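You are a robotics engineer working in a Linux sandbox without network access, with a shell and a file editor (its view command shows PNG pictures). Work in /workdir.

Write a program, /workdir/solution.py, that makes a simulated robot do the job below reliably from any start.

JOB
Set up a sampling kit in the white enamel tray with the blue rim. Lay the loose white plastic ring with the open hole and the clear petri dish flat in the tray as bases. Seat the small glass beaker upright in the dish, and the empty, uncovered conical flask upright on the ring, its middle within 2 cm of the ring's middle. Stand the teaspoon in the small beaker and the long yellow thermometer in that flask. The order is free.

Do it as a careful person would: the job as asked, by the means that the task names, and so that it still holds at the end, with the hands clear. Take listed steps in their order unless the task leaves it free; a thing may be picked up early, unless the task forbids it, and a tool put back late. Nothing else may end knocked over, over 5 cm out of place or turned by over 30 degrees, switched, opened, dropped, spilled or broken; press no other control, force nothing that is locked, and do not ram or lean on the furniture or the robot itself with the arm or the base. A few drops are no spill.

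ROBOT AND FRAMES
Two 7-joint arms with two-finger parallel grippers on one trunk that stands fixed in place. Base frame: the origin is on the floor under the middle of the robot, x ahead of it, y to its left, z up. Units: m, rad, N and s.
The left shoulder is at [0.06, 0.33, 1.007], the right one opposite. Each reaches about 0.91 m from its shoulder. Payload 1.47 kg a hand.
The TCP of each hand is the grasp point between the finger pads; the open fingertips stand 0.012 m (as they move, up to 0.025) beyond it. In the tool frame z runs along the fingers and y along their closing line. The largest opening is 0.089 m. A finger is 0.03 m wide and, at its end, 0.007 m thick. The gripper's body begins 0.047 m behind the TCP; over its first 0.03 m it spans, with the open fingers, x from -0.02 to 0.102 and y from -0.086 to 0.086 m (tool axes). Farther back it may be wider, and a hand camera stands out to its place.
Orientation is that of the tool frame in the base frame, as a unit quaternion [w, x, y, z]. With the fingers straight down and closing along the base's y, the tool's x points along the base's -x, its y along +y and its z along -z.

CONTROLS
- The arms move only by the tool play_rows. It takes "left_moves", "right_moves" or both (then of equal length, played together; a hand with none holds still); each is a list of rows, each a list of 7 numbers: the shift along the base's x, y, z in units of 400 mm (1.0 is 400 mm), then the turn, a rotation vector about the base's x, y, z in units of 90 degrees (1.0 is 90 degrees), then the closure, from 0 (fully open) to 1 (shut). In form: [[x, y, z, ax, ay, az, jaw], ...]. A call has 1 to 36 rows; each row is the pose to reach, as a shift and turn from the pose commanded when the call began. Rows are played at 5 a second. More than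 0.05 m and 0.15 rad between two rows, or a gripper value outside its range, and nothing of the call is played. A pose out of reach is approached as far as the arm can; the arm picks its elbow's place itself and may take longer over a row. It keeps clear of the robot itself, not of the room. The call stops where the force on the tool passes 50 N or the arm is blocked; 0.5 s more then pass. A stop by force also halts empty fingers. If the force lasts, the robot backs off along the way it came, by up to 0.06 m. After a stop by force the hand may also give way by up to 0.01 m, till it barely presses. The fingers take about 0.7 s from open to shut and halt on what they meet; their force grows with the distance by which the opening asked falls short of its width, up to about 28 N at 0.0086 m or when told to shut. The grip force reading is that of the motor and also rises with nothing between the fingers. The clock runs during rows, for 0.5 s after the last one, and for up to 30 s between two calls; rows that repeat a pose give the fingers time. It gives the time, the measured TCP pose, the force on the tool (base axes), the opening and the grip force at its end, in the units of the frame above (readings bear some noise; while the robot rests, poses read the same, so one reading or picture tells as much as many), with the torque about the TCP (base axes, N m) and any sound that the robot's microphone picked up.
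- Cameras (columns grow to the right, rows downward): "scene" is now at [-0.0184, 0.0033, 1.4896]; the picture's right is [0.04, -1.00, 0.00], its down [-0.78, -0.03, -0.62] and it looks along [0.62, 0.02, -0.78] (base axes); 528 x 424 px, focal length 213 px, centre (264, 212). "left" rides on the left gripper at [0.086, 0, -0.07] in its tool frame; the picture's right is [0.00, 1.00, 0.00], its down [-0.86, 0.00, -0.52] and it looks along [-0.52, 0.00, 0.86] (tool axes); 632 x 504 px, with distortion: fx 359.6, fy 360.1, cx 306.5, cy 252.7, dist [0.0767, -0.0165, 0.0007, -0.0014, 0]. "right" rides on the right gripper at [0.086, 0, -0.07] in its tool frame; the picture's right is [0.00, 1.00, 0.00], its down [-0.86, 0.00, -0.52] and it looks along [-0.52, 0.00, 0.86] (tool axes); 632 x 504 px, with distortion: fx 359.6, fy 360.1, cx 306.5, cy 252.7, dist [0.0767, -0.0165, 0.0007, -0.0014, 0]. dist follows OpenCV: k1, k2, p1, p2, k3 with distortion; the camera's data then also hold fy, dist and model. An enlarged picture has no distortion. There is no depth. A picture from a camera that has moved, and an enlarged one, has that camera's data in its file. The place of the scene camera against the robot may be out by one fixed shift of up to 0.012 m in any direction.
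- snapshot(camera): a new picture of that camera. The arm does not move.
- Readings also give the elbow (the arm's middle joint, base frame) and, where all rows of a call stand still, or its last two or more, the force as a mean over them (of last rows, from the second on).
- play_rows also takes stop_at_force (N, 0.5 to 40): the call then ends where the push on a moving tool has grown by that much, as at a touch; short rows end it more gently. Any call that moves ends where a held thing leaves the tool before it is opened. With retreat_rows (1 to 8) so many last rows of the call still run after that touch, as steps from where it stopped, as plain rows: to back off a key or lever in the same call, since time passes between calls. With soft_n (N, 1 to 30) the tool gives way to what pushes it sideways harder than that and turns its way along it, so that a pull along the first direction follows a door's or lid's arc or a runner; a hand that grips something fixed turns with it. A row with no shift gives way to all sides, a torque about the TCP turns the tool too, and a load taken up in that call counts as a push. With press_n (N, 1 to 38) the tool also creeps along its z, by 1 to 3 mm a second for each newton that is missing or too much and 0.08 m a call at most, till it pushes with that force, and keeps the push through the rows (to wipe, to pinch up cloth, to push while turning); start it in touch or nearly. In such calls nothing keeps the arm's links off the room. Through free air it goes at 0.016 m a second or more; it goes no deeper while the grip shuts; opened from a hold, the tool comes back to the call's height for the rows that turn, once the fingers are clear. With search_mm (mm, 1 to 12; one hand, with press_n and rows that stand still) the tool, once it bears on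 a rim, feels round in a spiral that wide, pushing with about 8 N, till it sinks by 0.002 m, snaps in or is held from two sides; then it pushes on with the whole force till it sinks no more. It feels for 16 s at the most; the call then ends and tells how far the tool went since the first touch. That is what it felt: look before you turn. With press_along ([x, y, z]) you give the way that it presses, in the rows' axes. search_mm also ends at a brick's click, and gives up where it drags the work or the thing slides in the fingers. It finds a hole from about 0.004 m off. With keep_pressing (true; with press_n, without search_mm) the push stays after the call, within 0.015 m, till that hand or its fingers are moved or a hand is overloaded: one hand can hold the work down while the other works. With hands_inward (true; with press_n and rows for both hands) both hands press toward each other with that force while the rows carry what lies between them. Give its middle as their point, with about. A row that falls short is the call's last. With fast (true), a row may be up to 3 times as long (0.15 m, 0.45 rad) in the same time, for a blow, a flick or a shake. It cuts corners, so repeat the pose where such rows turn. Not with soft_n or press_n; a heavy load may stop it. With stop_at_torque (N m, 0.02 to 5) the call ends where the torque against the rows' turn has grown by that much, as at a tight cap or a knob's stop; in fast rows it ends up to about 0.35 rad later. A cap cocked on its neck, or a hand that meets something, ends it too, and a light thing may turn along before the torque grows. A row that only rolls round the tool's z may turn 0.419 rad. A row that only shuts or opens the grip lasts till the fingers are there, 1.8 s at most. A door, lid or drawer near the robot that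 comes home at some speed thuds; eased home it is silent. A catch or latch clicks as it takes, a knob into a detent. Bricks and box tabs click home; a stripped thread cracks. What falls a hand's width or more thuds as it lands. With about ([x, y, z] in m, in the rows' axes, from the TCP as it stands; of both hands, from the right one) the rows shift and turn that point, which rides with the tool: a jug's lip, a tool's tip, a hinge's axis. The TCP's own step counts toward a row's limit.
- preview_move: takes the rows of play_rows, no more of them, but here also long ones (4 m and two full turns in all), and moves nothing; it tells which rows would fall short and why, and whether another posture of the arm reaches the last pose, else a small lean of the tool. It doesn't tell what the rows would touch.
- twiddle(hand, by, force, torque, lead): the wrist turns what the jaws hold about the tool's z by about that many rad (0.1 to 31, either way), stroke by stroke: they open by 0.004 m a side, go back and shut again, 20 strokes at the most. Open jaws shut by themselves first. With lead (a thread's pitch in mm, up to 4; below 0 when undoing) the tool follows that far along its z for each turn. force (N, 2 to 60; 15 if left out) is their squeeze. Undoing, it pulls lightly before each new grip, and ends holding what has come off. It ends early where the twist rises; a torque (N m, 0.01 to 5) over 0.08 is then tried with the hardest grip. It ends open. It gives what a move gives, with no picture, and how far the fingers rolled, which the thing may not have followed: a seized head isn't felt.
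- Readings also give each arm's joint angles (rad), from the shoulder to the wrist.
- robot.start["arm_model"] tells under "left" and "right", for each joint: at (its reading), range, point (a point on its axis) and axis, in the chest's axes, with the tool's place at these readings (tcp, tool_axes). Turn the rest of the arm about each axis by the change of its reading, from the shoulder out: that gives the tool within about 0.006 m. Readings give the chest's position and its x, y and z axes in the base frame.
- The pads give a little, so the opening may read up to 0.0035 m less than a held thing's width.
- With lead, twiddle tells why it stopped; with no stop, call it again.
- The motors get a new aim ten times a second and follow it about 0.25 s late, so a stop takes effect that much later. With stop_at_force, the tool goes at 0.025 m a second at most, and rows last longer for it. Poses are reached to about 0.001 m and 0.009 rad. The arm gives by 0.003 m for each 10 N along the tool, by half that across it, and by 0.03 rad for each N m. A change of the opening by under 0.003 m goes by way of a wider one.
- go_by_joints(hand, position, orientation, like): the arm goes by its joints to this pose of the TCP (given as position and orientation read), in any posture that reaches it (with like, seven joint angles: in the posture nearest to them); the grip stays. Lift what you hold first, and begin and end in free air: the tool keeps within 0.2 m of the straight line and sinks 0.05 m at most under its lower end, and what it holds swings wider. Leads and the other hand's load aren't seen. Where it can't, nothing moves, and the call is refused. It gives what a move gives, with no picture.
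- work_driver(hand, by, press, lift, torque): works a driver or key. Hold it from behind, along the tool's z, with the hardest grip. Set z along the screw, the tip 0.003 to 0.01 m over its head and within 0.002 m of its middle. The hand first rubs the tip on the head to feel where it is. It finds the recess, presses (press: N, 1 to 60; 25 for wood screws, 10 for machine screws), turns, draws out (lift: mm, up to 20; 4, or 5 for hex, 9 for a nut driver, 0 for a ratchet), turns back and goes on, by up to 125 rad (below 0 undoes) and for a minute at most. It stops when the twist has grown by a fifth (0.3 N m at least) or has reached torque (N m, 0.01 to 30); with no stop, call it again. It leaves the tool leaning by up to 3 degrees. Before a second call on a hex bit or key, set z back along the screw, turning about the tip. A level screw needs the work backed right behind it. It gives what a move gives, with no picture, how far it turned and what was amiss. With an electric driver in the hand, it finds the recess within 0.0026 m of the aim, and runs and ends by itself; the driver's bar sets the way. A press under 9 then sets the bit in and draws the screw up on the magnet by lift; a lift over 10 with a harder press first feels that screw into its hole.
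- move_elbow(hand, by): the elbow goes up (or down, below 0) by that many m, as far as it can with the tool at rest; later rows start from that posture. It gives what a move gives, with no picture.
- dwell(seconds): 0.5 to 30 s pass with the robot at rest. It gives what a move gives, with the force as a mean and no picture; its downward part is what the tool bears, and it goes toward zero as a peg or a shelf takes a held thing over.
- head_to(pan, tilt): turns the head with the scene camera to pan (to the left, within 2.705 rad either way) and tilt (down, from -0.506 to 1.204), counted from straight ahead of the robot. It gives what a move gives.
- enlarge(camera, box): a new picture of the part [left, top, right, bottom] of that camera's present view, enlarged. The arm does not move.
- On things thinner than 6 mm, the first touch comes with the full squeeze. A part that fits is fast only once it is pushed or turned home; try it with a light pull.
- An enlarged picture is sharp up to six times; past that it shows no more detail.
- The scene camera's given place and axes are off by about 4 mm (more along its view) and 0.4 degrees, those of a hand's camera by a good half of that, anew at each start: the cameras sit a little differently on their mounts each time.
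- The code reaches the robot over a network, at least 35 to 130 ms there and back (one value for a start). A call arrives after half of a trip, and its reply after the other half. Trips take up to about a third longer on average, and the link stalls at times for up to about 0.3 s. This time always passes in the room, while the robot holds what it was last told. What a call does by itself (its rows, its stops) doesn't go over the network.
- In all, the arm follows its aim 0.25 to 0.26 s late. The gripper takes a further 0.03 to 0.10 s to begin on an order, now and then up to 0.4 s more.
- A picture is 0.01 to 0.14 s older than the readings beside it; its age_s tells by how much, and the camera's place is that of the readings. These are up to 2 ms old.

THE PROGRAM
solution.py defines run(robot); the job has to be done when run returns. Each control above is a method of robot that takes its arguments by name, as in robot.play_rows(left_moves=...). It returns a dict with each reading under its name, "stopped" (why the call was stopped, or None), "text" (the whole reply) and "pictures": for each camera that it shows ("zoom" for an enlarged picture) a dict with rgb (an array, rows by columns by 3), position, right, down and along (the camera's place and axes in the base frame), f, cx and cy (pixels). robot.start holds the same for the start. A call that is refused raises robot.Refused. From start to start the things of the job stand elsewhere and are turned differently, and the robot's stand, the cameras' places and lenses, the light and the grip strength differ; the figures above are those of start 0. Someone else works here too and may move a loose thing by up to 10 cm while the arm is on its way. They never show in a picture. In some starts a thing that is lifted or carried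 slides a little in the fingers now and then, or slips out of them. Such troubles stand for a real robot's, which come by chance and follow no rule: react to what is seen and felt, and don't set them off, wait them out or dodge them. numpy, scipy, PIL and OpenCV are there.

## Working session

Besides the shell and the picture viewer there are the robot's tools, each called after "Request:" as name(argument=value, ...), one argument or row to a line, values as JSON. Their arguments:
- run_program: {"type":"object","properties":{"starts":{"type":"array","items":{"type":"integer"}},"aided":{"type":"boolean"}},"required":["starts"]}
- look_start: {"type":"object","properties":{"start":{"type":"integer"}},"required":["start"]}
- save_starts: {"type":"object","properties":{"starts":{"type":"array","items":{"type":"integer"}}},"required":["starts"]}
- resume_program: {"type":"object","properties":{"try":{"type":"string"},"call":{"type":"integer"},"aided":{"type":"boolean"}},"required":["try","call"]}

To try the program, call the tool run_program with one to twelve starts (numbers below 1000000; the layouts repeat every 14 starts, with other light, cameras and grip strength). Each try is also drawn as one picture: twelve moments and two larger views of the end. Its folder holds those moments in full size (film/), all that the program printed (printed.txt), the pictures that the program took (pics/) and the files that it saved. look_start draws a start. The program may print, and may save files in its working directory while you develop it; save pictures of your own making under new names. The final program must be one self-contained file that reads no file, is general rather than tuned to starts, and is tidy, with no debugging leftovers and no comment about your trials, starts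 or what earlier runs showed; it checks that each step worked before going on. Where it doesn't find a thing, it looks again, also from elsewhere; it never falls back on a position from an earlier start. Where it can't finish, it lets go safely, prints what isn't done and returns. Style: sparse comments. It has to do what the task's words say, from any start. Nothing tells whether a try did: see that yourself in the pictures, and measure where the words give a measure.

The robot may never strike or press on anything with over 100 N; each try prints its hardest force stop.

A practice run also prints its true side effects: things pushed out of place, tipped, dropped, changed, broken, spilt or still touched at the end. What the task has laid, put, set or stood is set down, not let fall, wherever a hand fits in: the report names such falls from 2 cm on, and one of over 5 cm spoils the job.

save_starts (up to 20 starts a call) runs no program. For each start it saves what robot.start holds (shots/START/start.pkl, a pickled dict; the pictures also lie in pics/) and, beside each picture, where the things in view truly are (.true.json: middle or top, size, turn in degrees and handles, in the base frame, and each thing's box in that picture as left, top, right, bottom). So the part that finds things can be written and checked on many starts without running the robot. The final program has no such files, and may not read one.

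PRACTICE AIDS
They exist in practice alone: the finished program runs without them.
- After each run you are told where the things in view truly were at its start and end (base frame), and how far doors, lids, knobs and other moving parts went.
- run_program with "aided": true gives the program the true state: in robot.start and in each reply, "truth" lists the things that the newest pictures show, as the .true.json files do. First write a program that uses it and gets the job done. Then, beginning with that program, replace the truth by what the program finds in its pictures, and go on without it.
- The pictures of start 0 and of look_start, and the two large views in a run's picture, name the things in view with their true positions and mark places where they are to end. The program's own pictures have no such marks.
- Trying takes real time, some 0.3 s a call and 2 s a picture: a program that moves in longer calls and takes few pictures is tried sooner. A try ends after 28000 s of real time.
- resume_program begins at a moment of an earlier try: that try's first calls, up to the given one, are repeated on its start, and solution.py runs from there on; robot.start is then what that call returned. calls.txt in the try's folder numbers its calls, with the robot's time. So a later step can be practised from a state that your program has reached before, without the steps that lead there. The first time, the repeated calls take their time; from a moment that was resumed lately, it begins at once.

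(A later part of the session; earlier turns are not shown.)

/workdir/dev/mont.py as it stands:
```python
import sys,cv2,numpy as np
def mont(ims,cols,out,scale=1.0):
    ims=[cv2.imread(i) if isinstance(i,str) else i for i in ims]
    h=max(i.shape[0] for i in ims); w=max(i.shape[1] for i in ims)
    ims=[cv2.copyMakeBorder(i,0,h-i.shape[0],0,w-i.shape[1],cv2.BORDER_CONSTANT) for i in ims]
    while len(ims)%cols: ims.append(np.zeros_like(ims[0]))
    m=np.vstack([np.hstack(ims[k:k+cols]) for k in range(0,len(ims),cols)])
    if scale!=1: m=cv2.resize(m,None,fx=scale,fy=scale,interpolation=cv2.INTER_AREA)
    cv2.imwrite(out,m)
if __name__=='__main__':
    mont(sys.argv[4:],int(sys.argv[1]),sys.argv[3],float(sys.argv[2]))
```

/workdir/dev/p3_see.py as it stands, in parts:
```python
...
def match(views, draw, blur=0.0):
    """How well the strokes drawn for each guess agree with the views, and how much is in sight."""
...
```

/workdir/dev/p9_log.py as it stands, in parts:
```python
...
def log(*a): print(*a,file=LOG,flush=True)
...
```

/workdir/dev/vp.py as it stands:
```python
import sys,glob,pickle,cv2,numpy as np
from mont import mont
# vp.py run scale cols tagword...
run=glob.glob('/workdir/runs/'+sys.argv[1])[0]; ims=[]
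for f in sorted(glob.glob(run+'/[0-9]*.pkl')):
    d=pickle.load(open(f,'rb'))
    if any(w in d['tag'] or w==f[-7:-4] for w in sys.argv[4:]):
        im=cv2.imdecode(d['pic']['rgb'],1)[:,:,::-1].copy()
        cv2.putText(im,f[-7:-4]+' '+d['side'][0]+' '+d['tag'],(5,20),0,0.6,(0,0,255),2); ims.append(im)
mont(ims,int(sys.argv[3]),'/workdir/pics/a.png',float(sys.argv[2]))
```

Request:
run_program(
  starts=[2,3,4,5,6,7,8,9,10,11,12,13],
  aided=true,
)

```text
start 2: the program ran to its end; ended at 235 s after 126 calls; force stops 0; side effects: none; picture: runs/008_start2/film.png
truly, at the start (base frame, m): bath ring middle [0.44, -0.071, 0.856], turned 180.0 degrees; enamel tray top [0.501, 0.204, 0.853], turned 180.0 degrees; petri dish middle [0.583, -0.062, 0.857], turned -82.0 degrees; small beaker middle [0.535, -0.244, 0.898], turned 97.0 degrees; conical flask middle [0.653, -0.221, 0.922], turned 107.0 degrees; teaspoon middle [0.448, 0.084, 0.861], turned 180.0 degrees; lab thermometer middle [0.59, 0.209, 0.859], turned -90.0 degrees
truly, at the end (base frame, m): bath ring middle [0.44, -0.071, 0.856], turned 180.0 degrees; enamel tray top [0.501, 0.204, 0.853], turned 180.0 degrees; petri dish middle [0.47, 0.292, 0.861], turned -80.0 degrees; small beaker middle [0.47, 0.292, 0.906], turned 97.0 degrees; conical flask middle [0.653, -0.221, 0.922], turned 107.0 degrees; teaspoon middle [0.473, 0.301, 0.922], turned -109.0 degrees; lab thermometer middle [0.59, 0.209, 0.86], turned -90.0 degrees; paper cover middle [0.404, -0.604, 1.013], turned -177.0 degrees; paper cover middle [0.524, -0.525, 1.009], turned -157.0 degrees; paper cover middle [0.521, -0.655, 1.009], turned -156.0 degrees; large wort flask middle [0.404, -0.604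, 0.938], turned -177.0 degrees; large water flask middle [0.524, -0.525, 0.938], turned -157.0 degrees; paper cover middle [0.627, -0.525, 0.98], turned -177.0 degrees; paper cover middle [0.522, -0.77, 1.01], turned -177.0 degrees; large water flask middle [0.521, -0.655, 0.938], turned -156.0 degrees; small water flask middle [0.627, -0.525, 0.921], turned -177.0 degrees
truly, parts that move: eyewash dust cap turns from 0 (shut) to 110 (open) degrees: -0 at the start, -0 to -0 on the way, -0 at the end; eyewash lever turns from 0 (shut) to 16 (open) degrees: 0 at the start, 0 to 0 on the way, 0 at the end; soap pump slides from 0 (shut) to 13 (open) mm: -0 at the start, -0 to -0 on the way, -0 at the end; tools drawer slides from 0 (shut) to 360 (open) mm: 0 at the start, 0 to 0 on the way, 0 at the end
TROUBLE no arm can bring the ring to its place
TROUBLE no arm can bring the ring to its place
TROUBLE no arm can bring the ring to its place
calls 126 cpu 12

start 3: the program ran to its end; ended at 385 s after 197 calls; force stops 0; side effects: none; picture: runs/008_start3/film.png
truly, at the start (base frame, m): bath ring middle [0.56, -0.168, 0.856], turned 85.0 degrees; enamel tray top [0.551, 0.3, 0.853], turned 180.0 degrees; petri dish middle [0.642, 0.025, 0.857], turned -67.0 degrees; small beaker middle [0.417, -0.256, 0.898], turned -104.0 degrees; conical flask middle [0.745, -0.205, 0.922], turned 108.0 degrees; teaspoon middle [0.498, 0.18, 0.861], turned 180.0 degrees; lab thermometer middle [0.64, 0.305, 0.859], turned -90.0 degrees; enamel tray middle [0.551, 0.3, 0.868], turned 180.0 degrees
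truly, at the end (base frame, m): bath ring middle [0.519, 0.219, 0.86], turned 69.0 degrees; enamel tray top [0.551, 0.3, 0.853], turned 180.0 degrees; petri dish middle [0.52, 0.388, 0.861], turned -50.0 degrees; small beaker middle [0.521, 0.387, 0.906], turned -44.0 degrees; conical flask middle [0.517, 0.225, 0.939], turned 154.0 degrees; teaspoon middle [0.531, 0.374, 0.927], turned 114.0 degrees; lab thermometer middle [0.53, 0.189, 0.986], turned 104.0 degrees; paper cover middle [0.454, -0.604, 1.013], turned -177.0 degrees; paper cover middle [0.574, -0.525, 1.009], turned -157.0 degrees; paper cover middle [0.571, -0.655, 1.009], turned -156.0 degrees; large wort flask middle [0.454, -0.604, 0.938], turned -177.0 degrees; large water flask middle [0.574, -0.525, 0.938], turned -157.0 degrees; paper cover middle [0.677, -0.525, 0.98], turned -177.0 degrees; paper cover middle [0.572, -0.77, 1.01], turned -177.0 degrees; large water flask middle [0.571, -0.655, 0.938], turned -156.0 degrees; small water flask middle [0.677, -0.525, 0.921], turned -177.0 degrees
truly, parts that move: eyewash dust cap turns from 0 (shut) to 110 (open) degrees: -0 at the start, -0 to -0 on the way, -0 at the end; eyewash lever turns from 0 (shut) to 16 (open) degrees: 0 at the start, 0 to 0 on the way, 0 at the end; tools drawer slides from 0 (shut) to 360 (open) mm: 0 at the start, 0 to 0 on the way, 0 at the end; first bench drawer slides from 0 (shut) to 360 (open) mm: 68 at the start, 68 to 68 on the way, 68 at the end; gooseneck tap knob turns from 0 (shut) to 120 (open) degrees: 0 at the start, 0 to 0 on the way, 0 at the end
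TROUBLE stopped in row 5 (left hand): the held thing left the tool; the commanded pose is now the measured one
calls 197 cpu 19

start 4: the program ran to its end; ended at 270 s after 137 calls; force stops 0; side effects: none; picture: runs/008_start4/film.png
truly, at the start (base frame, m): bath ring middle [0.408, -0.11, 0.856], turned 180.0 degrees; enamel tray top [0.469, 0.165, 0.853], turned 180.0 degrees; petri dish middle [0.554, -0.115, 0.857], turned -164.0 degrees; small beaker middle [0.385, -0.255, 0.898], turned -136.0 degrees; conical flask middle [0.598, -0.256, 0.922], turned -70.0 degrees; teaspoon middle [0.416, 0.045, 0.861], turned 180.0 degrees; lab thermometer middle [0.558, 0.17, 0.859], turned -90.0 degrees; enamel tray middle [0.469, 0.165, 0.868], turned 180.0 degrees; large beaker middle [0.718, 0.013, 0.95], turned -168.0 degrees
truly, at the end (base frame, m): bath ring middle [0.438, 0.083, 0.86], turned -165.0 degrees; enamel tray top [0.469, 0.165, 0.853], turned 180.0 degrees; petri dish middle [0.442, 0.253, 0.861], turned -119.0 degrees; small beaker middle [0.443, 0.252, 0.906], turned -135.0 degrees; conical flask middle [0.438, 0.084, 0.939], turned -87.0 degrees; teaspoon middle [0.443, 0.243, 0.922], turned 95.0 degrees; lab thermometer middle [0.558, 0.17, 0.859], turned -90.0 degrees; enamel tray middle [0.469, 0.165, 0.868], turned 180.0 degrees
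truly, parts that move: eyewash dust cap turns from 0 (shut) to 110 (open) degrees: -0 at the start, -0 to -0 on the way, -0 at the end; eyewash lever turns from 0 (shut) to 16 (open) degrees: 0 at the start, 0 to 0 on the way, 0 at the end; soap pump slides from 0 (shut) to 13 (open) mm: -0 at the start, -0 to -0 on the way, -0 at the end; first bench drawer slides from 0 (shut) to 360 (open) mm: 68 at the start, 68 to 68 on the way, 68 at the end; tools drawer slides from 0 (shut) to 360 (open) mm: 0 at the start, 0 to 0 on the way, 0 at the end
TROUBLE no clear way back for the right arm
EXC Trouble('no clear way back for the right arm')
calls 137 cpu 17

start 5: the program ran to its end; ended at 328 s after 165 calls; force stops 0; side effects: none; picture: runs/008_start5/film.png
truly, at the start (base frame, m): bath ring middle [0.451, -0.06, 0.856], turned 180.0 degrees; enamel tray top [0.512, 0.215, 0.853], turned 180.0 degrees; petri dish middle [0.611, -0.06, 0.857], turned 180.0 degrees; small beaker middle [0.509, -0.218, 0.898], turned -56.0 degrees; conical flask middle [0.695, -0.178, 0.922], turned -102.0 degrees; teaspoon middle [0.459, 0.095, 0.861], turned 180.0 degrees; lab thermometer middle [0.601, 0.22, 0.859], turned -90.0 degrees; enamel tray middle [0.512, 0.215, 0.868], turned 180.0 degrees
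truly, at the end (base frame, m): bath ring middle [0.483, 0.132, 0.86], turned -149.0 degrees; enamel tray top [0.512, 0.215, 0.853], turned 180.0 degrees; petri dish middle [0.481, 0.304, 0.861], turned -135.0 degrees; small beaker middle [0.481, 0.305, 0.906], turned -29.0 degrees; conical flask middle [0.482, 0.131, 0.939], turned -73.0 degrees; lab thermometer middle [0.481, 0.121, 1.02], turned -86.0 degrees; paper cover middle [0.454, -0.554, 1.013], turned -177.0 degrees; paper cover middle [0.574, -0.475, 1.009], turned -157.0 degrees; paper cover middle [0.571, -0.605, 1.009], turned -156.0 degrees; large wort flask middle [0.454, -0.554, 0.938], turned -177.0 degrees; paper cover middle [0.572, -0.72, 1.01], turned -177.0 degrees; large water flask middle [0.574, -0.475, 0.938], turned -157.0 degrees; large water flask middle [0.571, -0.605, 0.938], turned -156.0 degrees; paper cover middle [0.677, -0.475, 0.98], turned -177.0 degrees; large wort flask middle [0.572, -0.72, 0.938], turned -177.0 degrees; small water flask middle [0.677, -0.475, 0.921], turned -177.0 degrees
truly, parts that move: eyewash dust cap turns from 0 (shut) to 110 (open) degrees: -0 at the start, -0 to -0 on the way, -0 at the end; eyewash lever turns from 0 (shut) to 16 (open) degrees: 0 at the start, 0 to 0 on the way, 0 at the end; tools drawer slides from 0 (shut) to 360 (open) mm: 0 at the start, 0 to 0 on the way, 0 at the end; first bench drawer slides from 0 (shut) to 360 (open) mm: 68 at the start, 68 to 68 on the way, 68 at the end
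calls 165 cpu 18

start 6: the program ran to its end; ended at 325 s after 163 calls; force stops 0; side effects: none; picture: runs/008_start6/film.png
truly, at the start (base frame, m): bath ring middle [0.44, 0.046, 0.856], turned -180.0 degrees; enamel tray top [0.501, 0.321, 0.853], turned -180.0 degrees; petri dish middle [0.672, 0.004, 0.857], turned -12.0 degrees; small beaker middle [0.443, -0.164, 0.898], turned 71.0 degrees; conical flask middle [0.64, -0.157, 0.922], turned -74.0 degrees; teaspoon middle [0.448, 0.201, 0.861], turned -180.0 degrees; lab thermometer middle [0.59, 0.326, 0.859], turned -90.0 degrees
truly, at the end (base frame, m): bath ring middle [0.471, 0.242, 0.86], turned -180.0 degrees; enamel tray top [0.501, 0.321, 0.853], turned -180.0 degrees; petri dish middle [0.47, 0.409, 0.861], turned 50.0 degrees; small beaker middle [0.47, 0.409, 0.906], turned 101.0 degrees; conical flask middle [0.471, 0.243, 0.939], turned -44.0 degrees; lab thermometer middle [0.47, 0.232, 1.019], turned -90.0 degrees; paper cover middle [0.405, -0.504, 1.013], turned -177.0 degrees; paper cover middle [0.521, -0.555, 1.009], turned -155.0 degrees; paper cover middle [0.524, -0.425, 1.009], turned -157.0 degrees; paper cover middle [0.522, -0.67, 1.01], turned -177.0 degrees; large wort flask middle [0.405, -0.504, 0.938], turned -177.0 degrees; large water flask middle [0.521, -0.555, 0.938], turned -155.0 degrees; large water flask middle [0.524, -0.425, 0.938], turned -157.0 degrees; paper cover middle [0.627, -0.425, 0.98], turned -177.0 degrees; large wort flask middle [0.522, -0.67, 0.938], turned -177.0 degrees; bath lid middle [0.698, -0.629, 1.044], turned -160.0 degrees
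truly, parts that move: eyewash dust cap turns from 0 (shut) to 110 (open) degrees: -0 at the start, -0 to -0 on the way, -0 at the end; eyewash lever turns from 0 (shut) to 16 (open) degrees: 0 at the start, 0 to 0 on the way, 0 at the end; soap pump slides from 0 (shut) to 13 (open) mm: -0 at the start, -0 to -0 on the way, -0 at the end; tools drawer slides from 0 (shut) to 360 (open) mm: 0 at the start, 0 to 0 on the way, 0 at the end
calls 163 cpu 16

start 7: the program ran to its end; ended at 122 s after 63 calls; force stops 0; side effects: none; picture: runs/008_start7/film.png
truly, at the start (base frame, m): bath ring middle [0.44, -0.061, 0.856], turned 180.0 degrees; enamel tray top [0.501, 0.214, 0.853], turned 180.0 degrees; petri dish middle [0.6, -0.061, 0.857], turned 180.0 degrees; small beaker middle [0.525, -0.214, 0.898], turned 178.0 degrees; conical flask middle [0.643, -0.235, 0.922], turned 83.0 degrees; teaspoon middle [0.448, 0.094, 0.861], turned 180.0 degrees; lab thermometer middle [0.59, 0.219, 0.859], turned -90.0 degrees; enamel tray middle [0.501, 0.214, 0.868], turned 180.0 degrees; eyewash lever middle [0.738, -0.124, 1.002], turned to 0.0 degrees (shut 0.0, open 16.0); eyewash dust cap middle [0.757, -0.155, 1.102], turned to -0.0 degrees (shut 0.0, open 110.0); large beaker middle [0.75, 0.062, 0.95], turned -168.0 degrees
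truly, at the end (base frame, m): bath ring middle [0.44, -0.061, 0.856], turned 180.0 degrees; enamel tray top [0.501, 0.214, 0.853], turned 180.0 degrees; petri dish middle [0.47, 0.303, 0.861], turned -165.0 degrees; small beaker middle [0.47, 0.304, 0.906], turned 178.0 degrees; conical flask middle [0.643, -0.235, 0.922], turned 83.0 degrees; teaspoon middle [0.448, 0.094, 0.861], turned 180.0 degrees; lab thermometer middle [0.59, 0.219, 0.859], turned -90.0 degrees; enamel tray middle [0.501, 0.214, 0.868], turned 180.0 degrees; large beaker middle [0.75, 0.062, 0.95], turned -168.0 degrees
truly, parts that move: eyewash lever turns from 0 (shut) to 16 (open) degrees: 0 at the start, 0 to 0 on the way, 0 at the end; eyewash dust cap turns from 0 (shut) to 110 (open) degrees: -0 at the start, -0 to -0 on the way, -0 at the end; soap pump slides from 0 (shut) to 13 (open) mm: -0 at the start, -0 to -0 on the way, -0 at the end; tools drawer slides from 0 (shut) to 360 (open) mm: 0 at the start, 0 to 0 on the way, 0 at the end
TROUBLE no clear way back for the right arm
EXC Trouble('no clear way back for the right arm')
calls 63 cpu 10

start 8: the program ran to its end; ended at 173 s after 87 calls; force stops 0; side effects: none; picture: runs/008_start8/film.png
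truly, at the start (base frame, m): bath ring middle [0.411, -0.01, 0.856], turned 180.0 degrees; enamel tray top [0.472, 0.265, 0.853], turned 180.0 degrees; petri dish middle [0.54, 0.002, 0.857], turned -1.0 degrees; small beaker middle [0.54, -0.16, 0.898], turned -132.0 degrees; conical flask middle [0.691, -0.126, 0.922], turned -26.0 degrees; teaspoon middle [0.419, 0.145, 0.861], turned 180.0 degrees; lab thermometer middle [0.561, 0.27, 0.859], turned -90.0 degrees
truly, at the end (base frame, m): bath ring middle [0.411, -0.01, 0.856], turned 180.0 degrees; enamel tray top [0.472, 0.265, 0.853], turned 180.0 degrees; petri dish middle [0.443, 0.354, 0.861], turned 28.0 degrees; small beaker middle [0.444, 0.354, 0.906], turned -132.0 degrees; conical flask middle [0.691, -0.126, 0.922], turned -26.0 degrees; teaspoon middle [0.446, 0.344, 0.922], turned 103.0 degrees; lab thermometer middle [0.561, 0.27, 0.859], turned -90.0 degrees; enamel tray middle [0.472, 0.265, 0.868], turned 180.0 degrees; large beaker middle [0.721, 0.113, 0.95], turned -168.0 degrees; eyewash dust cap middle [0.757, -0.055, 1.102], turned to -0.0 degrees (shut 0.0, open 110.0)
truly, parts that move: eyewash dust cap turns from 0 (shut) to 110 (open) degrees: -0 at the start, -0 to -0 on the way, -0 at the end; eyewash lever turns from 0 (shut) to 16 (open) degrees: 0 at the start, 0 to 0 on the way, 0 at the end; tools drawer slides from 0 (shut) to 360 (open) mm: 0 at the start, 0 to 0 on the way, 0 at the end
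TROUBLE no clear way back for the right arm
EXC Trouble('no clear way back for the right arm')
calls 87 cpu 11

start 9: the program ran to its end; ended at 341 s after 170 calls; force stops 0; side effects: none; picture: runs/008_start9/film.png
truly, at the start (base frame, m): bath ring middle [0.468, 0.003, 0.856], turned -1.0 degrees; enamel tray top [0.551, 0.292, 0.853], turned 180.0 degrees; petri dish middle [0.631, 0.021, 0.857], turned 104.0 degrees; small beaker middle [0.446, -0.217, 0.898], turned 65.0 degrees; conical flask middle [0.607, -0.13, 0.922], turned -5.0 degrees; teaspoon middle [0.498, 0.172, 0.861], turned 180.0 degrees; lab thermometer middle [0.64, 0.297, 0.859], turned -90.0 degrees
truly, at the end (base frame, m): bath ring middle [0.52, 0.211, 0.86], turned 0.0 degrees; enamel tray top [0.551, 0.292, 0.853], turned 180.0 degrees; petri dish middle [0.521, 0.381, 0.861], turned 165.0 degrees; small beaker middle [0.52, 0.382, 0.906], turned 140.0 degrees; conical flask middle [0.519, 0.212, 0.939], turned 25.0 degrees; lab thermometer middle [0.521, 0.201, 1.02], turned -88.0 degrees; paper cover middle [0.454, -0.554, 1.013], turned -177.0 degrees; paper cover middle [0.574, -0.475, 1.009], turned -157.0 degrees; paper cover middle [0.571, -0.605, 1.009], turned -156.0 degrees; large wort flask middle [0.454, -0.554, 0.938], turned -177.0 degrees; paper cover middle [0.572, -0.72, 1.01], turned -177.0 degrees; large water flask middle [0.574, -0.475, 0.938], turned -157.0 degrees; large water flask middle [0.571, -0.605, 0.938], turned -156.0 degrees; paper cover middle [0.677, -0.475, 0.98], turned -177.0 degrees; large wort flask middle [0.572, -0.72, 0.938], turned -177.0 degrees; small water flask middle [0.677, -0.475, 0.921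], turned -177.0 degrees
truly, parts that move: eyewash dust cap turns from 0 (shut) to 110 (open) degrees: -0 at the start, -0 to -0 on the way, -0 at the end; eyewash lever turns from 0 (shut) to 16 (open) degrees: 0 at the start, 0 to 0 on the way, 0 at the end; tools drawer slides from 0 (shut) to 360 (open) mm: 0 at the start, 0 to 0 on the way, 0 at the end; first bench drawer slides from 0 (shut) to 360 (open) mm: 68 at the start, 68 to 68 on the way, 68 at the end
calls 170 cpu 18

start 10: the program ran to its end; ended at 344 s after 167 calls; force stops 0; side effects: none; picture: runs/008_start10/film.png
truly, at the start (base frame, m): bath ring middle [0.426, -0.01, 0.856], turned 180.0 degrees; enamel tray top [0.487, 0.265, 0.853], turned 180.0 degrees; petri dish middle [0.577, -0.035, 0.857], turned 84.0 degrees; small beaker middle [0.455, -0.164, 0.898], turned 100.0 degrees; conical flask middle [0.66, -0.165, 0.922], turned 162.0 degrees; teaspoon middle [0.434, 0.145, 0.861], turned 180.0 degrees; lab thermometer middle [0.576, 0.27, 0.859], turned -90.0 degrees; paper cover middle [0.574, -0.425, 1.009], turned -157.0 degrees; paper cover middle [0.454, -0.504, 1.013], turned -177.0 degrees; enamel tray middle [0.487, 0.265, 0.868], turned 180.0 degrees; large water flask middle [0.574, -0.425, 0.938], turned -157.0 degrees
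truly, at the end (base frame, m): bath ring middle [0.455, 0.187, 0.86], turned 174.0 degrees; enamel tray top [0.487, 0.265, 0.853], turned 180.0 degrees; petri dish middle [0.459, 0.357, 0.861], turned 82.0 degrees; small beaker middle [0.459, 0.358, 0.906], turned 100.0 degrees; conical flask middle [0.455, 0.188, 0.939], turned -108.0 degrees; lab thermometer middle [0.453, 0.177, 1.02], turned -99.0 degrees; paper cover middle [0.454, -0.504, 1.013], turned -177.0 degrees; paper cover middle [0.571, -0.555, 1.009], turned -156.0 degrees; paper cover middle [0.574, -0.425, 1.009], turned -157.0 degrees; large wort flask middle [0.454, -0.504, 0.938], turned -177.0 degrees; paper cover middle [0.572, -0.67, 1.01], turned -177.0 degrees; large water flask middle [0.571, -0.555, 0.938], turned -156.0 degrees; large water flask middle [0.574, -0.425, 0.938], turned -157.0 degrees; paper cover middle [0.677, -0.425, 0.98], turned -177.0 degrees; large wort flask middle [0.572, -0.67, 0.938], turned -177.0 degrees; paper cover middle [0.528, -0.84, 1.013], turned -120.0 degrees
truly, parts that move: eyewash dust cap turns from 0 (shut) to 110 (open) degrees: -0 at the start, -0 to -0 on the way, -0 at the end; eyewash lever turns from 0 (shut) to 16 (open) degrees: 0 at the start, 0 to 0 on the way, 0 at the end; first bench drawer slides from 0 (shut) to 360 (open) mm: 68 at the start, 68 to 68 on the way, 68 at the end; tools drawer slides from 0 (shut) to 360 (open) mm: 0 at the start, 0 to 0 on the way, 0 at the end
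calls 167 cpu 18

start 11: the program ran to its end; ended at 328 s after 167 calls; force stops 0; side effects: none; picture: runs/008_start11/film.png
truly, at the start (base frame, m): bath ring middle [0.404, -0.06, 0.856], turned 180.0 degrees; enamel tray top [0.465, 0.215, 0.853], turned 180.0 degrees; petri dish middle [0.564, -0.06, 0.857], turned 180.0 degrees; small beaker middle [0.458, -0.206, 0.898], turned 131.0 degrees; conical flask middle [0.634, -0.186, 0.922], turned 169.0 degrees; teaspoon middle [0.412, 0.095, 0.861], turned 180.0 degrees; lab thermometer middle [0.554, 0.22, 0.859], turned -90.0 degrees; paper cover middle [0.524, -0.475, 1.009], turned -157.0 degrees; paper cover middle [0.404, -0.554, 1.013], turned -177.0 degrees; eyewash dust cap middle [0.757, -0.105, 1.102], turned to -0.0 degrees (shut 0.0, open 110.0)
truly, at the end (base frame, m): bath ring middle [0.433, 0.133, 0.86], turned -165.0 degrees; enamel tray top [0.465, 0.215, 0.853], turned 180.0 degrees; petri dish middle [0.435, 0.303, 0.861], turned -179.0 degrees; small beaker middle [0.436, 0.302, 0.906], turned 131.0 degrees; conical flask middle [0.432, 0.134, 0.939], turned -161.0 degrees; teaspoon middle [0.439, 0.311, 0.922], turned -101.0 degrees; lab thermometer middle [0.432, 0.123, 1.019], turned -82.0 degrees; paper cover middle [0.404, -0.554, 1.013], turned -177.0 degrees; paper cover middle [0.524, -0.475, 1.009], turned -157.0 degrees; paper cover middle [0.521, -0.605, 1.009], turned -156.0 degrees; large wort flask middle [0.404, -0.554, 0.938], turned -177.0 degrees; paper cover middle [0.522, -0.72, 1.01], turned -177.0 degrees; large water flask middle [0.524, -0.475, 0.938], turned -157.0 degrees; paper cover middle [0.627, -0.475, 0.98], turned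 -177.0 degrees; large water flask middle [0.521, -0.605, 0.938], turned -156.0 degrees; large wort flask middle [0.522, -0.72, 0.938], turned -177.0 degrees
truly, parts that move: eyewash dust cap turns from 0 (shut) to 110 (open) degrees: -0 at the start, -0 to -0 on the way, -0 at the end; eyewash lever turns from 0 (shut) to 16 (open) degrees: 0 at the start, 0 to 0 on the way, 0 at the end; soap pump slides from 0 (shut) to 13 (open) mm: -0 at the start, -0 to -0 on the way, -0 at the end; first bench drawer slides from 0 (shut) to 360 (open) mm: 68 at the start, 68 to 68 on the way, 68 at the end; tools drawer slides from 0 (shut) to 360 (open) mm: 0 at the start, 0 to 0 on the way, 0 at the end
calls 167 cpu 22

start 12: the program ran to its end; ended at 327 s after 173 calls; force stops 0; side effects: none; picture: runs/008_start12/film.png
truly, at the start (base frame, m): bath ring middle [0.44, -0.011, 0.856], turned 180.0 degrees; enamel tray top [0.501, 0.264, 0.853], turned 180.0 degrees; petri dish middle [0.6, 0.011, 0.857], turned 177.0 degrees; small beaker middle [0.526, -0.249, 0.898], turned -137.0 degrees; conical flask middle [0.671, -0.13, 0.922], turned 154.0 degrees; teaspoon middle [0.448, 0.144, 0.861], turned 180.0 degrees; lab thermometer middle [0.59, 0.269, 0.859], turned -90.0 degrees; enamel tray middle [0.501, 0.264, 0.868], turned 180.0 degrees; eyewash dust cap middle [0.757, -0.155, 1.102], turned to -0.0 degrees (shut 0.0, open 110.0); eyewash lever middle [0.738, -0.124, 1.002], turned to 0.0 degrees (shut 0.0, open 16.0)
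truly, at the end (base frame, m): bath ring middle [0.471, 0.184, 0.86], turned -179.0 degrees; enamel tray top [0.501, 0.264, 0.853], turned 180.0 degrees; petri dish middle [0.472, 0.354, 0.861], turned -170.0 degrees; small beaker middle [0.472, 0.354, 0.906], turned -122.0 degrees; conical flask middle [0.471, 0.185, 0.939], turned 154.0 degrees; lab thermometer middle [0.472, 0.174, 1.02], turned -82.0 degrees; paper cover middle [0.404, -0.604, 1.013], turned -177.0 degrees; paper cover middle [0.524, -0.525, 1.009], turned -157.0 degrees; paper cover middle [0.521, -0.655, 1.009], turned -156.0 degrees; large wort flask middle [0.404, -0.604, 0.938], turned -177.0 degrees; large water flask middle [0.524, -0.525, 0.938], turned -157.0 degrees; paper cover middle [0.627, -0.525, 0.98], turned -177.0 degrees; paper cover middle [0.522, -0.77, 1.01], turned -177.0 degrees; large water flask middle [0.521, -0.655, 0.938], turned -156.0 degrees; small water flask middle [0.627, -0.525, 0.921], turned -177.0 degrees; large wort flask middle [0.522, -0.77, 0.938], turned -177.0 degrees
truly, parts that move: eyewash dust cap turns from 0 (shut) to 110 (open) degrees: -0 at the start, -0 to -0 on the way, -0 at the end; eyewash lever turns from 0 (shut) to 16 (open) degrees: 0 at the start, 0 to 0 on the way, 0 at the end; soap pump slides from 0 (shut) to 13 (open) mm: -0 at the start, -0 to -0 on the way, -0 at the end; tools drawer slides from 0 (shut) to 360 (open) mm: 0 at the start, 0 to 0 on the way, 0 at the end; right tap knob turns from 0 (shut) to 120 (open) degrees: 0 at the start, 0 to 0 on the way, 0 at the end; gooseneck tap knob turns from 0 (shut) to 120 (open) degrees: 0 at the start, 0 to 0 on the way, 0 at the end
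TROUBLE the right arm fell short
calls 173 cpu 17

start 13: the program ran to its end; ended at 318 s after 165 calls; force stops 0; side effects: none; picture: runs/008_start13/film.png
truly, at the start (base frame, m): bath ring middle [0.49, -0.035, 0.856], turned 180.0 degrees; enamel tray top [0.551, 0.24, 0.853], turned 180.0 degrees; petri dish middle [0.537, -0.187, 0.857], turned 78.0 degrees; small beaker middle [0.419, -0.217, 0.898], turned -51.0 degrees; conical flask middle [0.723, -0.173, 0.922], turned -166.0 degrees; teaspoon middle [0.498, 0.12, 0.861], turned 180.0 degrees; lab thermometer middle [0.64, 0.245, 0.859], turned -90.0 degrees; enamel tray middle [0.551, 0.24, 0.868], turned 180.0 degrees; paper cover middle [0.574, -0.475, 1.009], turned -157.0 degrees; paper cover middle [0.454, -0.554, 1.013], turned -177.0 degrees
truly, at the end (base frame, m): bath ring middle [0.52, 0.158, 0.86], turned -150.0 degrees; enamel tray top [0.551, 0.24, 0.853], turned 180.0 degrees; petri dish middle [0.524, 0.333, 0.861], turned 92.0 degrees; small beaker middle [0.524, 0.332, 0.906], turned 8.0 degrees; conical flask middle [0.518, 0.158, 0.939], turned -122.0 degrees; teaspoon middle [0.523, 0.342, 0.923], turned -100.0 degrees; lab thermometer middle [0.521, 0.147, 1.02], turned -83.0 degrees; paper cover middle [0.454, -0.554, 1.013], turned -177.0 degrees; paper cover middle [0.574, -0.475, 1.009], turned -157.0 degrees; paper cover middle [0.571, -0.605, 1.009], turned -156.0 degrees; large wort flask middle [0.454, -0.554, 0.938], turned -177.0 degrees; paper cover middle [0.572, -0.72, 1.01], turned -177.0 degrees; large water flask middle [0.574, -0.475, 0.938], turned -157.0 degrees; large water flask middle [0.571, -0.605, 0.938], turned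 -156.0 degrees; paper cover middle [0.677, -0.475, 0.98], turned -177.0 degrees; large wort flask middle [0.572, -0.72, 0.938], turned -177.0 degrees
truly, parts that move: eyewash dust cap turns from 0 (shut) to 110 (open) degrees: -0 at the start, -0 to -0 on the way, -0 at the end; eyewash lever turns from 0 (shut) to 16 (open) degrees: 0 at the start, 0 to 0 on the way, 0 at the end; tools drawer slides from 0 (shut) to 360 (open) mm: 0 at the start, 0 to 0 on the way, 0 at the end; first bench drawer slides from 0 (shut) to 360 (open) mm: 68 at the start, 68 to 68 on the way, 68 at the end
calls 165 cpu 17
```

```bash
cd /workdir; cat > dev/lg.sh <<'E'
cut -c1-${3:-250} /workdir/runs/$1/log.txt | sed "s/play_rows//; s/stop_at_force/sf/; s/stopped in//; s/ (left hand)//; s/ (right hand)//" | sed -n "$2"
E
python - <<'E'
import re,glob,numpy as np
for s in range(2,14):
    out=[]
    for l in open(f'/workdir/runs/008_start{s}/log.txt'):
        m=re.match(r'again (\w+) moved \[(.*)\]',l)
        if m:
            d=np.array(m[2].split(),float)
            if np.linalg.norm(d)>0.005 and not 'after' in last: out.append(f'{m[1]} moved {(d*1000).round()} @{last}')
        m=re.match(r"held (\w+) expected centre \[(.*?)\].*?'centre': \[(.*?)\].*'tilt': (\d+)",l)
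        if m:
            d=np.array(m[3].split(','),float)-np.array(m[2].split(),float)
            if np.linalg.norm(d)>0.004 or (int(m[4])>1 and m[1] not in('spoon','thermometer')): out.append(f'{m[1]} in hand {(d*1000).round()} tilt {m[4]}')
        if 'snapshot' in l:
            last=' '.join(l.split('|')[0].split()[4:])
            if 'down' in last and (('False' in last) or abs(float(last.split()[-1]))>0.003): out.append(last)
        if 'TROUBLE' in l: out.append(l.strip()[:60])
    print(s,out)
E
grep -n "TROUBLE" runs/008_start3/log.txt runs/008_start12/log.txt
```

```text
2 ['TROUBLE no arm can bring the ring to its place', 'TROUBLE no arm can bring the ring to its place', 'TROUBLE no arm can bring the ring to its place']
3 ['TROUBLE stopped in row 5 (left hand): the held thing left th', 'spoon moved [50. 71.  0.] @again spoon', 'ring in hand [-2.  1.  2.] tilt 2', 'thermometer in hand [  5. -10.  -0.] tilt 95', 'down thermometer True -0.0078']
4 ['TROUBLE no clear way back for the right arm']
5 []
6 []
7 ['TROUBLE no clear way back for the right arm']
8 ['TROUBLE no clear way back for the right arm']
9 ['dish moved [ 83. -37.   0.] @again dish']
10 []
11 ['dish moved [-45.  27.   0.] @again dish']
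12 ['TROUBLE the right arm fell short']
13 ['spoon moved [54.  7.  0.] @again spoon', 'down spoon True 0.0860']
runs/008_start3/log.txt:44:TROUBLE stopped in row 5 (left hand): the held thing left the tool; the commanded pose is now the measured one
runs/008_start12/log.txt:76:TROUBLE the right arm fell short
```

```bash
cd /workdir; sh dev/lg.sh 008_start3 '38,48p' 330; echo; grep -n "ring\|thermometer" runs/008_start3/log.txt | tail -22 | cut -c1-290 | sed 's/play_rows//; s/J \[[^]]*\]//'; echo; sh dev/lg.sh 008_start12 '70,78p'; echo; grep -B12 -A6 "down spoon" runs/008_start13/log.txt | cut -c1-260| sed 's/play_rows//; s/J \[[^]]*\]//'
```

```text
again beaker moved [0. 0. 0.]
35 75.2  left 1  [0.4138, -0.2385, 0.9975] F [-0.6, 0.1, 0.3] open 0.0888 0.0 J [0.4, 0.7, 0.9, 1.3, -0.5, 1.1, -0.1]   
36 78.7  left 15 {'sf': 3.0} [0.4175, -0.2564, 0.9245] F [0.6, 0.1, 0.3] open 0.0888 0.0 J [0.4, 0.8, 0.8, 1.4, -0.6, 1.0, -0.0]   
37 78.7 snapshot left at beaker | 
38 80.2  left 3  [0.4178, -0.2562, 0.9244] F [-0.4, 0.0, -0.4] open 0.0752 26.2 J [0.4, 0.8, 0.8, 1.4, -0.6, 1.0, -0.0]   ['small beaker [0.418, -0.256, 0.898] yaw -104.0 tilt 1 z [0.85, 0.947]']
39 82.5  left 5  [0.416, -0.2558, 0.9814] F [-0.5, -0.3, -1.2] open 0.0001 20.5 J [0.4, 0.7, 0.9, 1.3, -0.5, 1.1, -0.0] STOP  row 5: the held thing left the tool; the commanded pose is now the measured one  ['small beaker [0.425, -0.255, 0.898] yaw -105.0 tilt 0 z [0.85, 0.946]']
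TROUBLE  row 5: the held thing left the tool; the commanded pose is now the measured one
40 82.5 snapshot left trouble | 
41 84.2  left 3  [0.416, -0.2558, 0.9814] F [-0.3, -0.8, -0.5] open 0.03 0.1 J [0.4, 0.7, 0.9, 1.3, -0.5, 1.1, -0.0]   
42 85.8  left 5  [0.4147, -0.2562, 1.0423] F [0.9, -0.7, -0.3] open 0.03 0.1 J [0.5, 0.7, 0.9, 1.1, -0.5, 1.3, -0.1]   
43 91.2  left 24  [0.3718, 0.4984, 1.2143] F [0.4, 0.0, 0.4] open 0.03 0.0 J [-0.5, -0.6, -0.1, 2.0, 0.1, 1.4, -0.5]   

180:158 308.5 snapshot left ready thermometer | 
181:again thermometer moved [0.    0.    0.001]
184:161 312.8 snapshot left at thermometer | 
185:162 315.3  left 15 {'stop_at_force': 3.0} [0.6422, 0.2603, 0.879] F [-0.5, -0.7, -0.2] open 0.0296 0.0  STOP stopped in row 9 (left hand): touch  ['teaspoon [0.531, 0.374, 0.927] yaw 114.0 tilt 90 z [0.859, 0.996]', 'lab thermometer [0.64
186:163 316.1  left 1  [0.6421, 0.2603, 0.8798] F [-0.3, 1.0, 0.1] open 0.0296 0.0    ['teaspoon [0.531, 0.374, 0.928] yaw 114.0 tilt 90 z [0.859, 0.996]', 'lab thermometer [0.64, 0.305, 0.86] yaw -90.0 tilt 0 z [0.854, 0.865]']
187:164 317.5  left 3  [0.6422, 0.2603, 0.8799] F [-1.1, 0.1, -0.3] open 0.0105 27.1    ['lab thermometer [0.642, 0.305, 0.859] yaw -90.0 tilt 0 z [0.854, 0.865]']
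188:165 319.0  left 5  [0.6408, 0.2608, 0.9347] F [-0.7, 0.6, -0.8] open 0.0105 27.3    ['lab thermometer [0.641, 0.305, 0.904] yaw -90.0 tilt 9 z [0.874, 0.933]']
189:166 319.0 snapshot left lifted thermometer | 
190:167 324.9  left 24  [0.5226, 0.2189, 1.2362] F [-0.9, 0.3, -0.4] open 0.0105 26.8    ['lab thermometer [0.53, 0.192, 1.19] yaw 102.0 tilt 95 z [1.04, 1.34]']
191:168 324.9 snapshot left over thermometer | 
193:170 330.3 snapshot right watch thermometer | 
195:172 332.9 snapshot right watch thermometer | 
196:held thermometer expected centre [0.5251 0.2024 1.1901] {'name': 'lab thermometer', 'centre': [0.53, 0.192, 1.19], 'size': [0.3, 0.011, 0.011], 'yaw': 102.0, 'tilt': 95, 'foot_top_z': [1.04, 1.34]}
198:173 333.8  left 1  [0.5178, 0.2286, 1.236] F [0.0, 0.6, -0.5] open 0.0105 27.0    ['lab thermometer [0.525, 0.202, 1.19] yaw 102.0 tilt 95 z [1.04, 1.34]']
199:174 341.6  left 36 {'stop_at_force': 2.0} [0.5144, 0.2383, 1.0941] F [-0.2, -0.6, 0.0] open 0.0105 26.8    ['conical flask [0.518, 0.222, 0.941] yaw 154.0 tilt 3 z [0.866, 1.015]', 'teaspoon [0.531, 0.374, 0.927] yaw 114.0 tilt 90 z [0.
200:175 343.1  left 5 {'stop_at_force': 2.0} [0.5145, 0.2389, 1.073] F [0.3, -0.1, 0.1] open 0.0105 26.3    ['conical flask [0.517, 0.225, 0.94] yaw 154.0 tilt 2 z [0.866, 1.015]', 'lab thermometer [0.523, 0.208, 1.028] yaw 104.0 tilt 100 z
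201:176 347.6  left 23 {'stop_at_force': 2.0} [0.5143, 0.2412, 1.0569] F [0.9, -0.4, -0.1] open 0.0105 27.1  STOP stopped in row 20 (left hand): touch  ['conical flask [0.516, 0.228, 0.94] yaw 154.0 tilt 3 z [0.865, 1.015]', 'lab thermometer
202:177 347.6 snapshot left down thermometer True -0.0078 | 
203:178 349.1  left 3  [0.5144, 0.2415, 1.0569] F [-0.9, -0.1, -0.1] open 0.0296 0.1    ['conical flask [0.517, 0.225, 0.939] yaw 154.0 tilt 0 z [0.867, 1.012]', 'lab thermometer [0.53, 0.189, 0.986] yaw 104.0 tilt 116 z [0.851, 1.122]']
205:180 351.9 snapshot left after thermometer | 
206:again thermometer moved [ 0.0117 -0.036  -0.0252]
207:181 351.9 snapshot right afterwatch thermometer | 

62 125.6  left 3  [0.502, 0.1435, 0.8806] F [-0.1, -0.6, 1.2] open 0.0081 27.9 J [-0.2, 0.2, 0.6, 2.1, -0.1, 0.9, 0.5]   ['teaspoon [0.449, 0.143, 0.863] yaw -180.0 tilt 4 z [0.853, 0.873]']
63 127.2  left 5  [0.5019, 0.1441, 0.934] F [0.3, -1.0, 0.4] open 0.0081 27.6 J [-0.2, 0.1, 0.6, 2.1, -0.1, 1.0, 0.4]   ['teaspoon [0.449, 0.144, 0.916] yaw -180.0 tilt 4 z [0.906, 0.926]']
64 127.2 snapshot left lifted spoon | 
65 133.4  left 27  [0.478, 0.3298, 1.1048] F [-1.0, -0.7, -0.9] open 0.0081 27.9 J [0.2, -0.1, -0.8, 2.2, 1.2, 1.7, -2.1]   ['teaspoon [0.479, 0.324, 1.049] yaw 106.0 tilt 76 z [0.98, 1.119]']
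66 133.4 snapshot left over spoon | 
67 140.0  right 24  [0.293, 0.2745, 1.125] F [0.4, 0.6, 0.3] open 0.0888 0.1 J [0.8, 0.4, 0.8, 1.7, -1.6, 1.4, 1.9]  ['right hand out of reach, approached as far as the arm can: row 24 (row 24: the arm would meet the other arm; short by 0.01
TROUBLE the right arm fell short
68 140.0 snapshot left trouble | 
69 141.5  left 3  [0.4781, 0.3298, 1.1047] F [0.5, -0.5, 0.0] open 0.0305 0.0 J [0.2, -0.1, -0.8, 2.2, 1.2, 1.7, -2.1]  ['heard: thud'] ['petri dish [0.472, 0.354, 0.861] yaw -170.0 tilt 0 z [0.854, 0.868]', 'small beaker [0.472, 0.354, 0.90

66 132.7 snapshot left at spoon | 
67 135.3  left 15 {'stop_at_force': 3.0} [0.6002, 0.1268, 0.8788] F [0.2, -0.2, 1.4] open 0.0302 0.2  STOP stopped in row 10 (left hand): touch  
68 136.2  left 1  [0.6003, 0.1276, 0.8789] F [0.7, -0.6, 0.1] open 0.0302 0.0    
69 137.8  left 3  [0.6004, 0.1276, 0.8793] F [0.1, 0.0, 0.8] open 0.0092 28.1    ['teaspoon [0.552, 0.128, 0.861] yaw -180.0 tilt 5 z [0.853, 0.87]', 'lab thermometer [0.64, 0.245, 0.86] yaw -90.0 tilt 0 z [0.854
70 139.4  left 5  [0.6004, 0.1258, 0.9343] F [-0.2, 0.3, 0.1] open 0.0092 27.8    ['teaspoon [0.552, 0.126, 0.916] yaw -180.0 tilt 5 z [0.908, 0.925]']
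71 139.4 snapshot left lifted spoon | 
72 145.8  left 27  [0.527, 0.3562, 1.0977] F [0.0, 0.1, 0.6] open 0.0092 27.6    ['teaspoon [0.529, 0.363, 1.047] yaw -104.0 tilt 78 z [0.977, 1.117]']
73 145.8 snapshot left over spoon | ['teaspoon [0.529, 0.363, 1.046] yaw -104.0 tilt 78 z [0.976, 1.116]']
held spoon expected centre [0.5298 0.3633 1.0468] {'name': 'teaspoon', 'centre': [0.529, 0.363, 1.046], 'size': [0.14, 0.029, 0.014], 'yaw': -104.0, 'tilt': 78, 'foot_top_z': [0.976, 1.116], 'handles': [[0.53, 0.368, 1.065]]}
again beaker moved [0. 0. 0.]
74 147.4  left 1  [0.527, 0.3562, 1.0976] F [0.4, 0.3, 0.6] open 0.0092 27.6    
75 150.0  left 29 {'stop_at_force': 2.0} [0.5262, 0.3484, 1.0644] F [0.3, 0.4, 0.0] open 0.0 20.3  STOP stopped in row 11 (left hand): the held thing left the tool; the commanded pose is now the measured one  ['
76 150.0 snapshot left down spoon True 0.0860 | 
77 151.6  left 3  [0.5262, 0.3484, 1.0644] F [0.0, 0.0, -0.6] open 0.0299 0.0    
78 154.4  left 11  [0.5028, 0.2644, 1.0835] F [0.1, 0.4, -0.4] open 0.0299 0.0    
79 154.4 snapshot left after spoon | 
again spoon moved [-0.0016  0.0009 -0.0912]
80 154.4 snapshot right afterwatch spoon | 
81 158.8  left 17  [0.3686, 0.4995, 1.2158] F [-1.3, 0.2, 0.6] open 0.0299 0.0    
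```

```bash
cd /workdir; for s in 4 7 8; do grep -B9 TROUBLE runs/008_start$s/log.txt | grep -v "^again\|^held" | cut -c1-170 | sed 's/play_rows//; s/F \[[^]]*\]//'; done; for s in 2 5 6 9 10 11 12 13; do grep -A1 "at spoon" runs/008_start$s/log.txt | tail -1 | cut -c1-60;  grep -B1 "lifted spoon" runs/008_start$s/log.txt | head -1 | sed 's/.*open//; s/J \[[^]]*\]//'; done
```

```text
121 246.9  left 1  [0.437, 0.0849, 1.0447]  open 0.0374 28.1 J [-0.1, -0.4, 0.5, 2.3, 0.7, 1.0, -1.3]   ['conical flask [0.437, 0.084, 0.993] 
122 249.9  left 12 {'stop_at_force': 2.0} [0.4378, 0.084, 0.9988]  open 0.0374 28.3 J [-0.2, -0.4, 0.5, 2.4, 0.8, 0.9, -1.4]   ['conical flask
123 252.2  left 23 {'stop_at_force': 2.0} [0.4374, 0.0842, 0.9913]  open 0.0374 27.8 J [-0.2, -0.3, 0.5, 2.4, 0.8, 0.9, -1.4] STOP stopped in 
124 252.2 snapshot left down flask True 0.0007 | 
125 254.0  left 3  [0.4373, 0.0842, 0.9913]  open 0.0704 0.1 J [-0.2, -0.3, 0.5, 2.4, 0.8, 0.9, -1.4]   ['conical flask [0.438, 0.084, 0.939] y
126 256.8  left 11  [0.4259, 0.128, 1.0692]  open 0.0704 0.0 J [-0.2, -0.5, 0.4, 2.3, 0.7, 1.2, -1.4]   
127 256.8 snapshot left after flask | 
128 256.8 snapshot right afterwatch flask | 
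TROUBLE no clear way back for the right arm
47 99.6  left 1  [0.4699, 0.304, 0.989]  open 0.0758 28.1 J [-0.7, -0.4, 0.6, 2.3, 0.5, 1.1, -1.4]   ['small beaker [0.47, 0.303, 0.961] yaw 17
48 102.6  left 12 {'stop_at_force': 2.0} [0.4698, 0.3047, 0.9416]  open 0.0758 27.8 J [-0.8, -0.3, 0.7, 2.4, 0.5, 1.0, -1.5]   ['small beaker 
49 105.2  left 23 {'stop_at_force': 2.0} [0.4692, 0.3048, 0.9343]  open 0.0758 28.0 J [-0.8, -0.3, 0.7, 2.4, 0.5, 0.9, -1.5] STOP stopped in r
50 105.2 snapshot left down beaker True -0.0000 | 
51 106.7  left 3  [0.4692, 0.3048, 0.9343]  open 0.0883 0.1 J [-0.8, -0.3, 0.7, 2.4, 0.5, 0.9, -1.5]   
52 109.4  left 11  [0.4576, 0.3246, 1.0214]  open 0.0883 0.1 J [-0.7, -0.4, 0.5, 2.3, 0.5, 1.2, -1.5]   
53 109.4 snapshot left after beaker | 
54 109.4 snapshot right afterwatch beaker | 
TROUBLE no clear way back for the right arm
72 148.0  left 1  [0.4512, 0.3286, 1.1028]  open 0.0086 27.3 J [0.8, -0.6, -1.2, 2.3, 0.9, 1.3, -2.0]   ['teaspoon [0.453, 0.323, 1.047] yaw 104
73 154.4  left 29 {'stop_at_force': 2.0} [0.4426, 0.3509, 0.9928]  open 0.0086 27.5 J [1.0, -0.5, -1.6, 2.4, 0.8, 1.3, -2.2]   ['teaspoon [0.4
74 156.7  left 22 {'stop_at_force': 2.0} [0.4444, 0.3524, 0.9861]  open 0.0086 27.4 J [1.1, -0.6, -1.6, 2.4, 0.8, 1.3, -2.2] STOP stopped in ro
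75 156.7 snapshot left down spoon True 0.0020 | 
76 158.2  left 3  [0.4444, 0.3524, 0.9861]  open 0.0306 0.0 J [1.1, -0.6, -1.6, 2.4, 0.8, 1.3, -2.2]   ['teaspoon [0.446, 0.344, 0.922] yaw 10
77 161.0  left 11  [0.4218, 0.4376, 1.005]  open 0.0306 0.1 J [1.0, -0.6, -1.8, 2.2, 0.6, 1.5, -2.2]   
78 161.0 snapshot left after spoon | 
79 161.0 snapshot right afterwatch spoon | 
TROUBLE no clear way back for the right arm
61 128.6 play_rows left 15 {'stop_at_force': 3.0} [0.5019, 0
 0.0086 25.5    ['teaspoon [0.449, 0.084, 0.917] yaw 179.0 tilt 2 z [0.908, 0.927]']
60 124.8 play_rows left 15 {'stop_at_force': 3.0} [0.5127, 0
 0.0083 27.5    ['teaspoon [0.459, 0.095, 0.918] yaw 180.0 tilt 2 z [0.909, 0.927]']
60 124.0 play_rows left 15 {'stop_at_force': 3.0} [0.5018, 0
 0.0089 24.2    ['teaspoon [0.448, 0.2, 0.918] yaw -180.0 tilt 4 z [0.907, 0.929]']
67 139.9 play_rows left 15 {'stop_at_force': 3.0} [0.5517, 0
 0.0084 23.1    ['teaspoon [0.498, 0.172, 0.917] yaw 179.0 tilt 2 z [0.907, 0.927]']
61 128.3 play_rows left 15 {'stop_at_force': 3.0} [0.4875, 0
 0.0083 27.7    ['teaspoon [0.435, 0.146, 0.919] yaw 180.0 tilt 2 z [0.909, 0.928]']
68 139.2 play_rows left 15 {'stop_at_force': 3.0} [0.4666, 0
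 0.0085 25.0    ['teaspoon [0.412, 0.097, 0.916] yaw -180.0 tilt 4 z [0.906, 0.926]']
60 123.5 play_rows left 15 {'stop_at_force': 3.0} [0.5022, 0
 0.0081 27.6    ['teaspoon [0.449, 0.144, 0.916] yaw -180.0 tilt 4 z [0.906, 0.926]']
67 135.3 play_rows left 15 {'stop_at_force': 3.0} [0.6002, 0
 0.0092 27.8    ['teaspoon [0.552, 0.126, 0.916] yaw -180.0 tilt 5 z [0.908, 0.925]']
```

```bash
cd /workdir/dev; python vp.py 008_start3 0.6 4 thermometer "over flask" "after flask" 190 191 192 193 194 195 196 197
```

```text
(no output)
```

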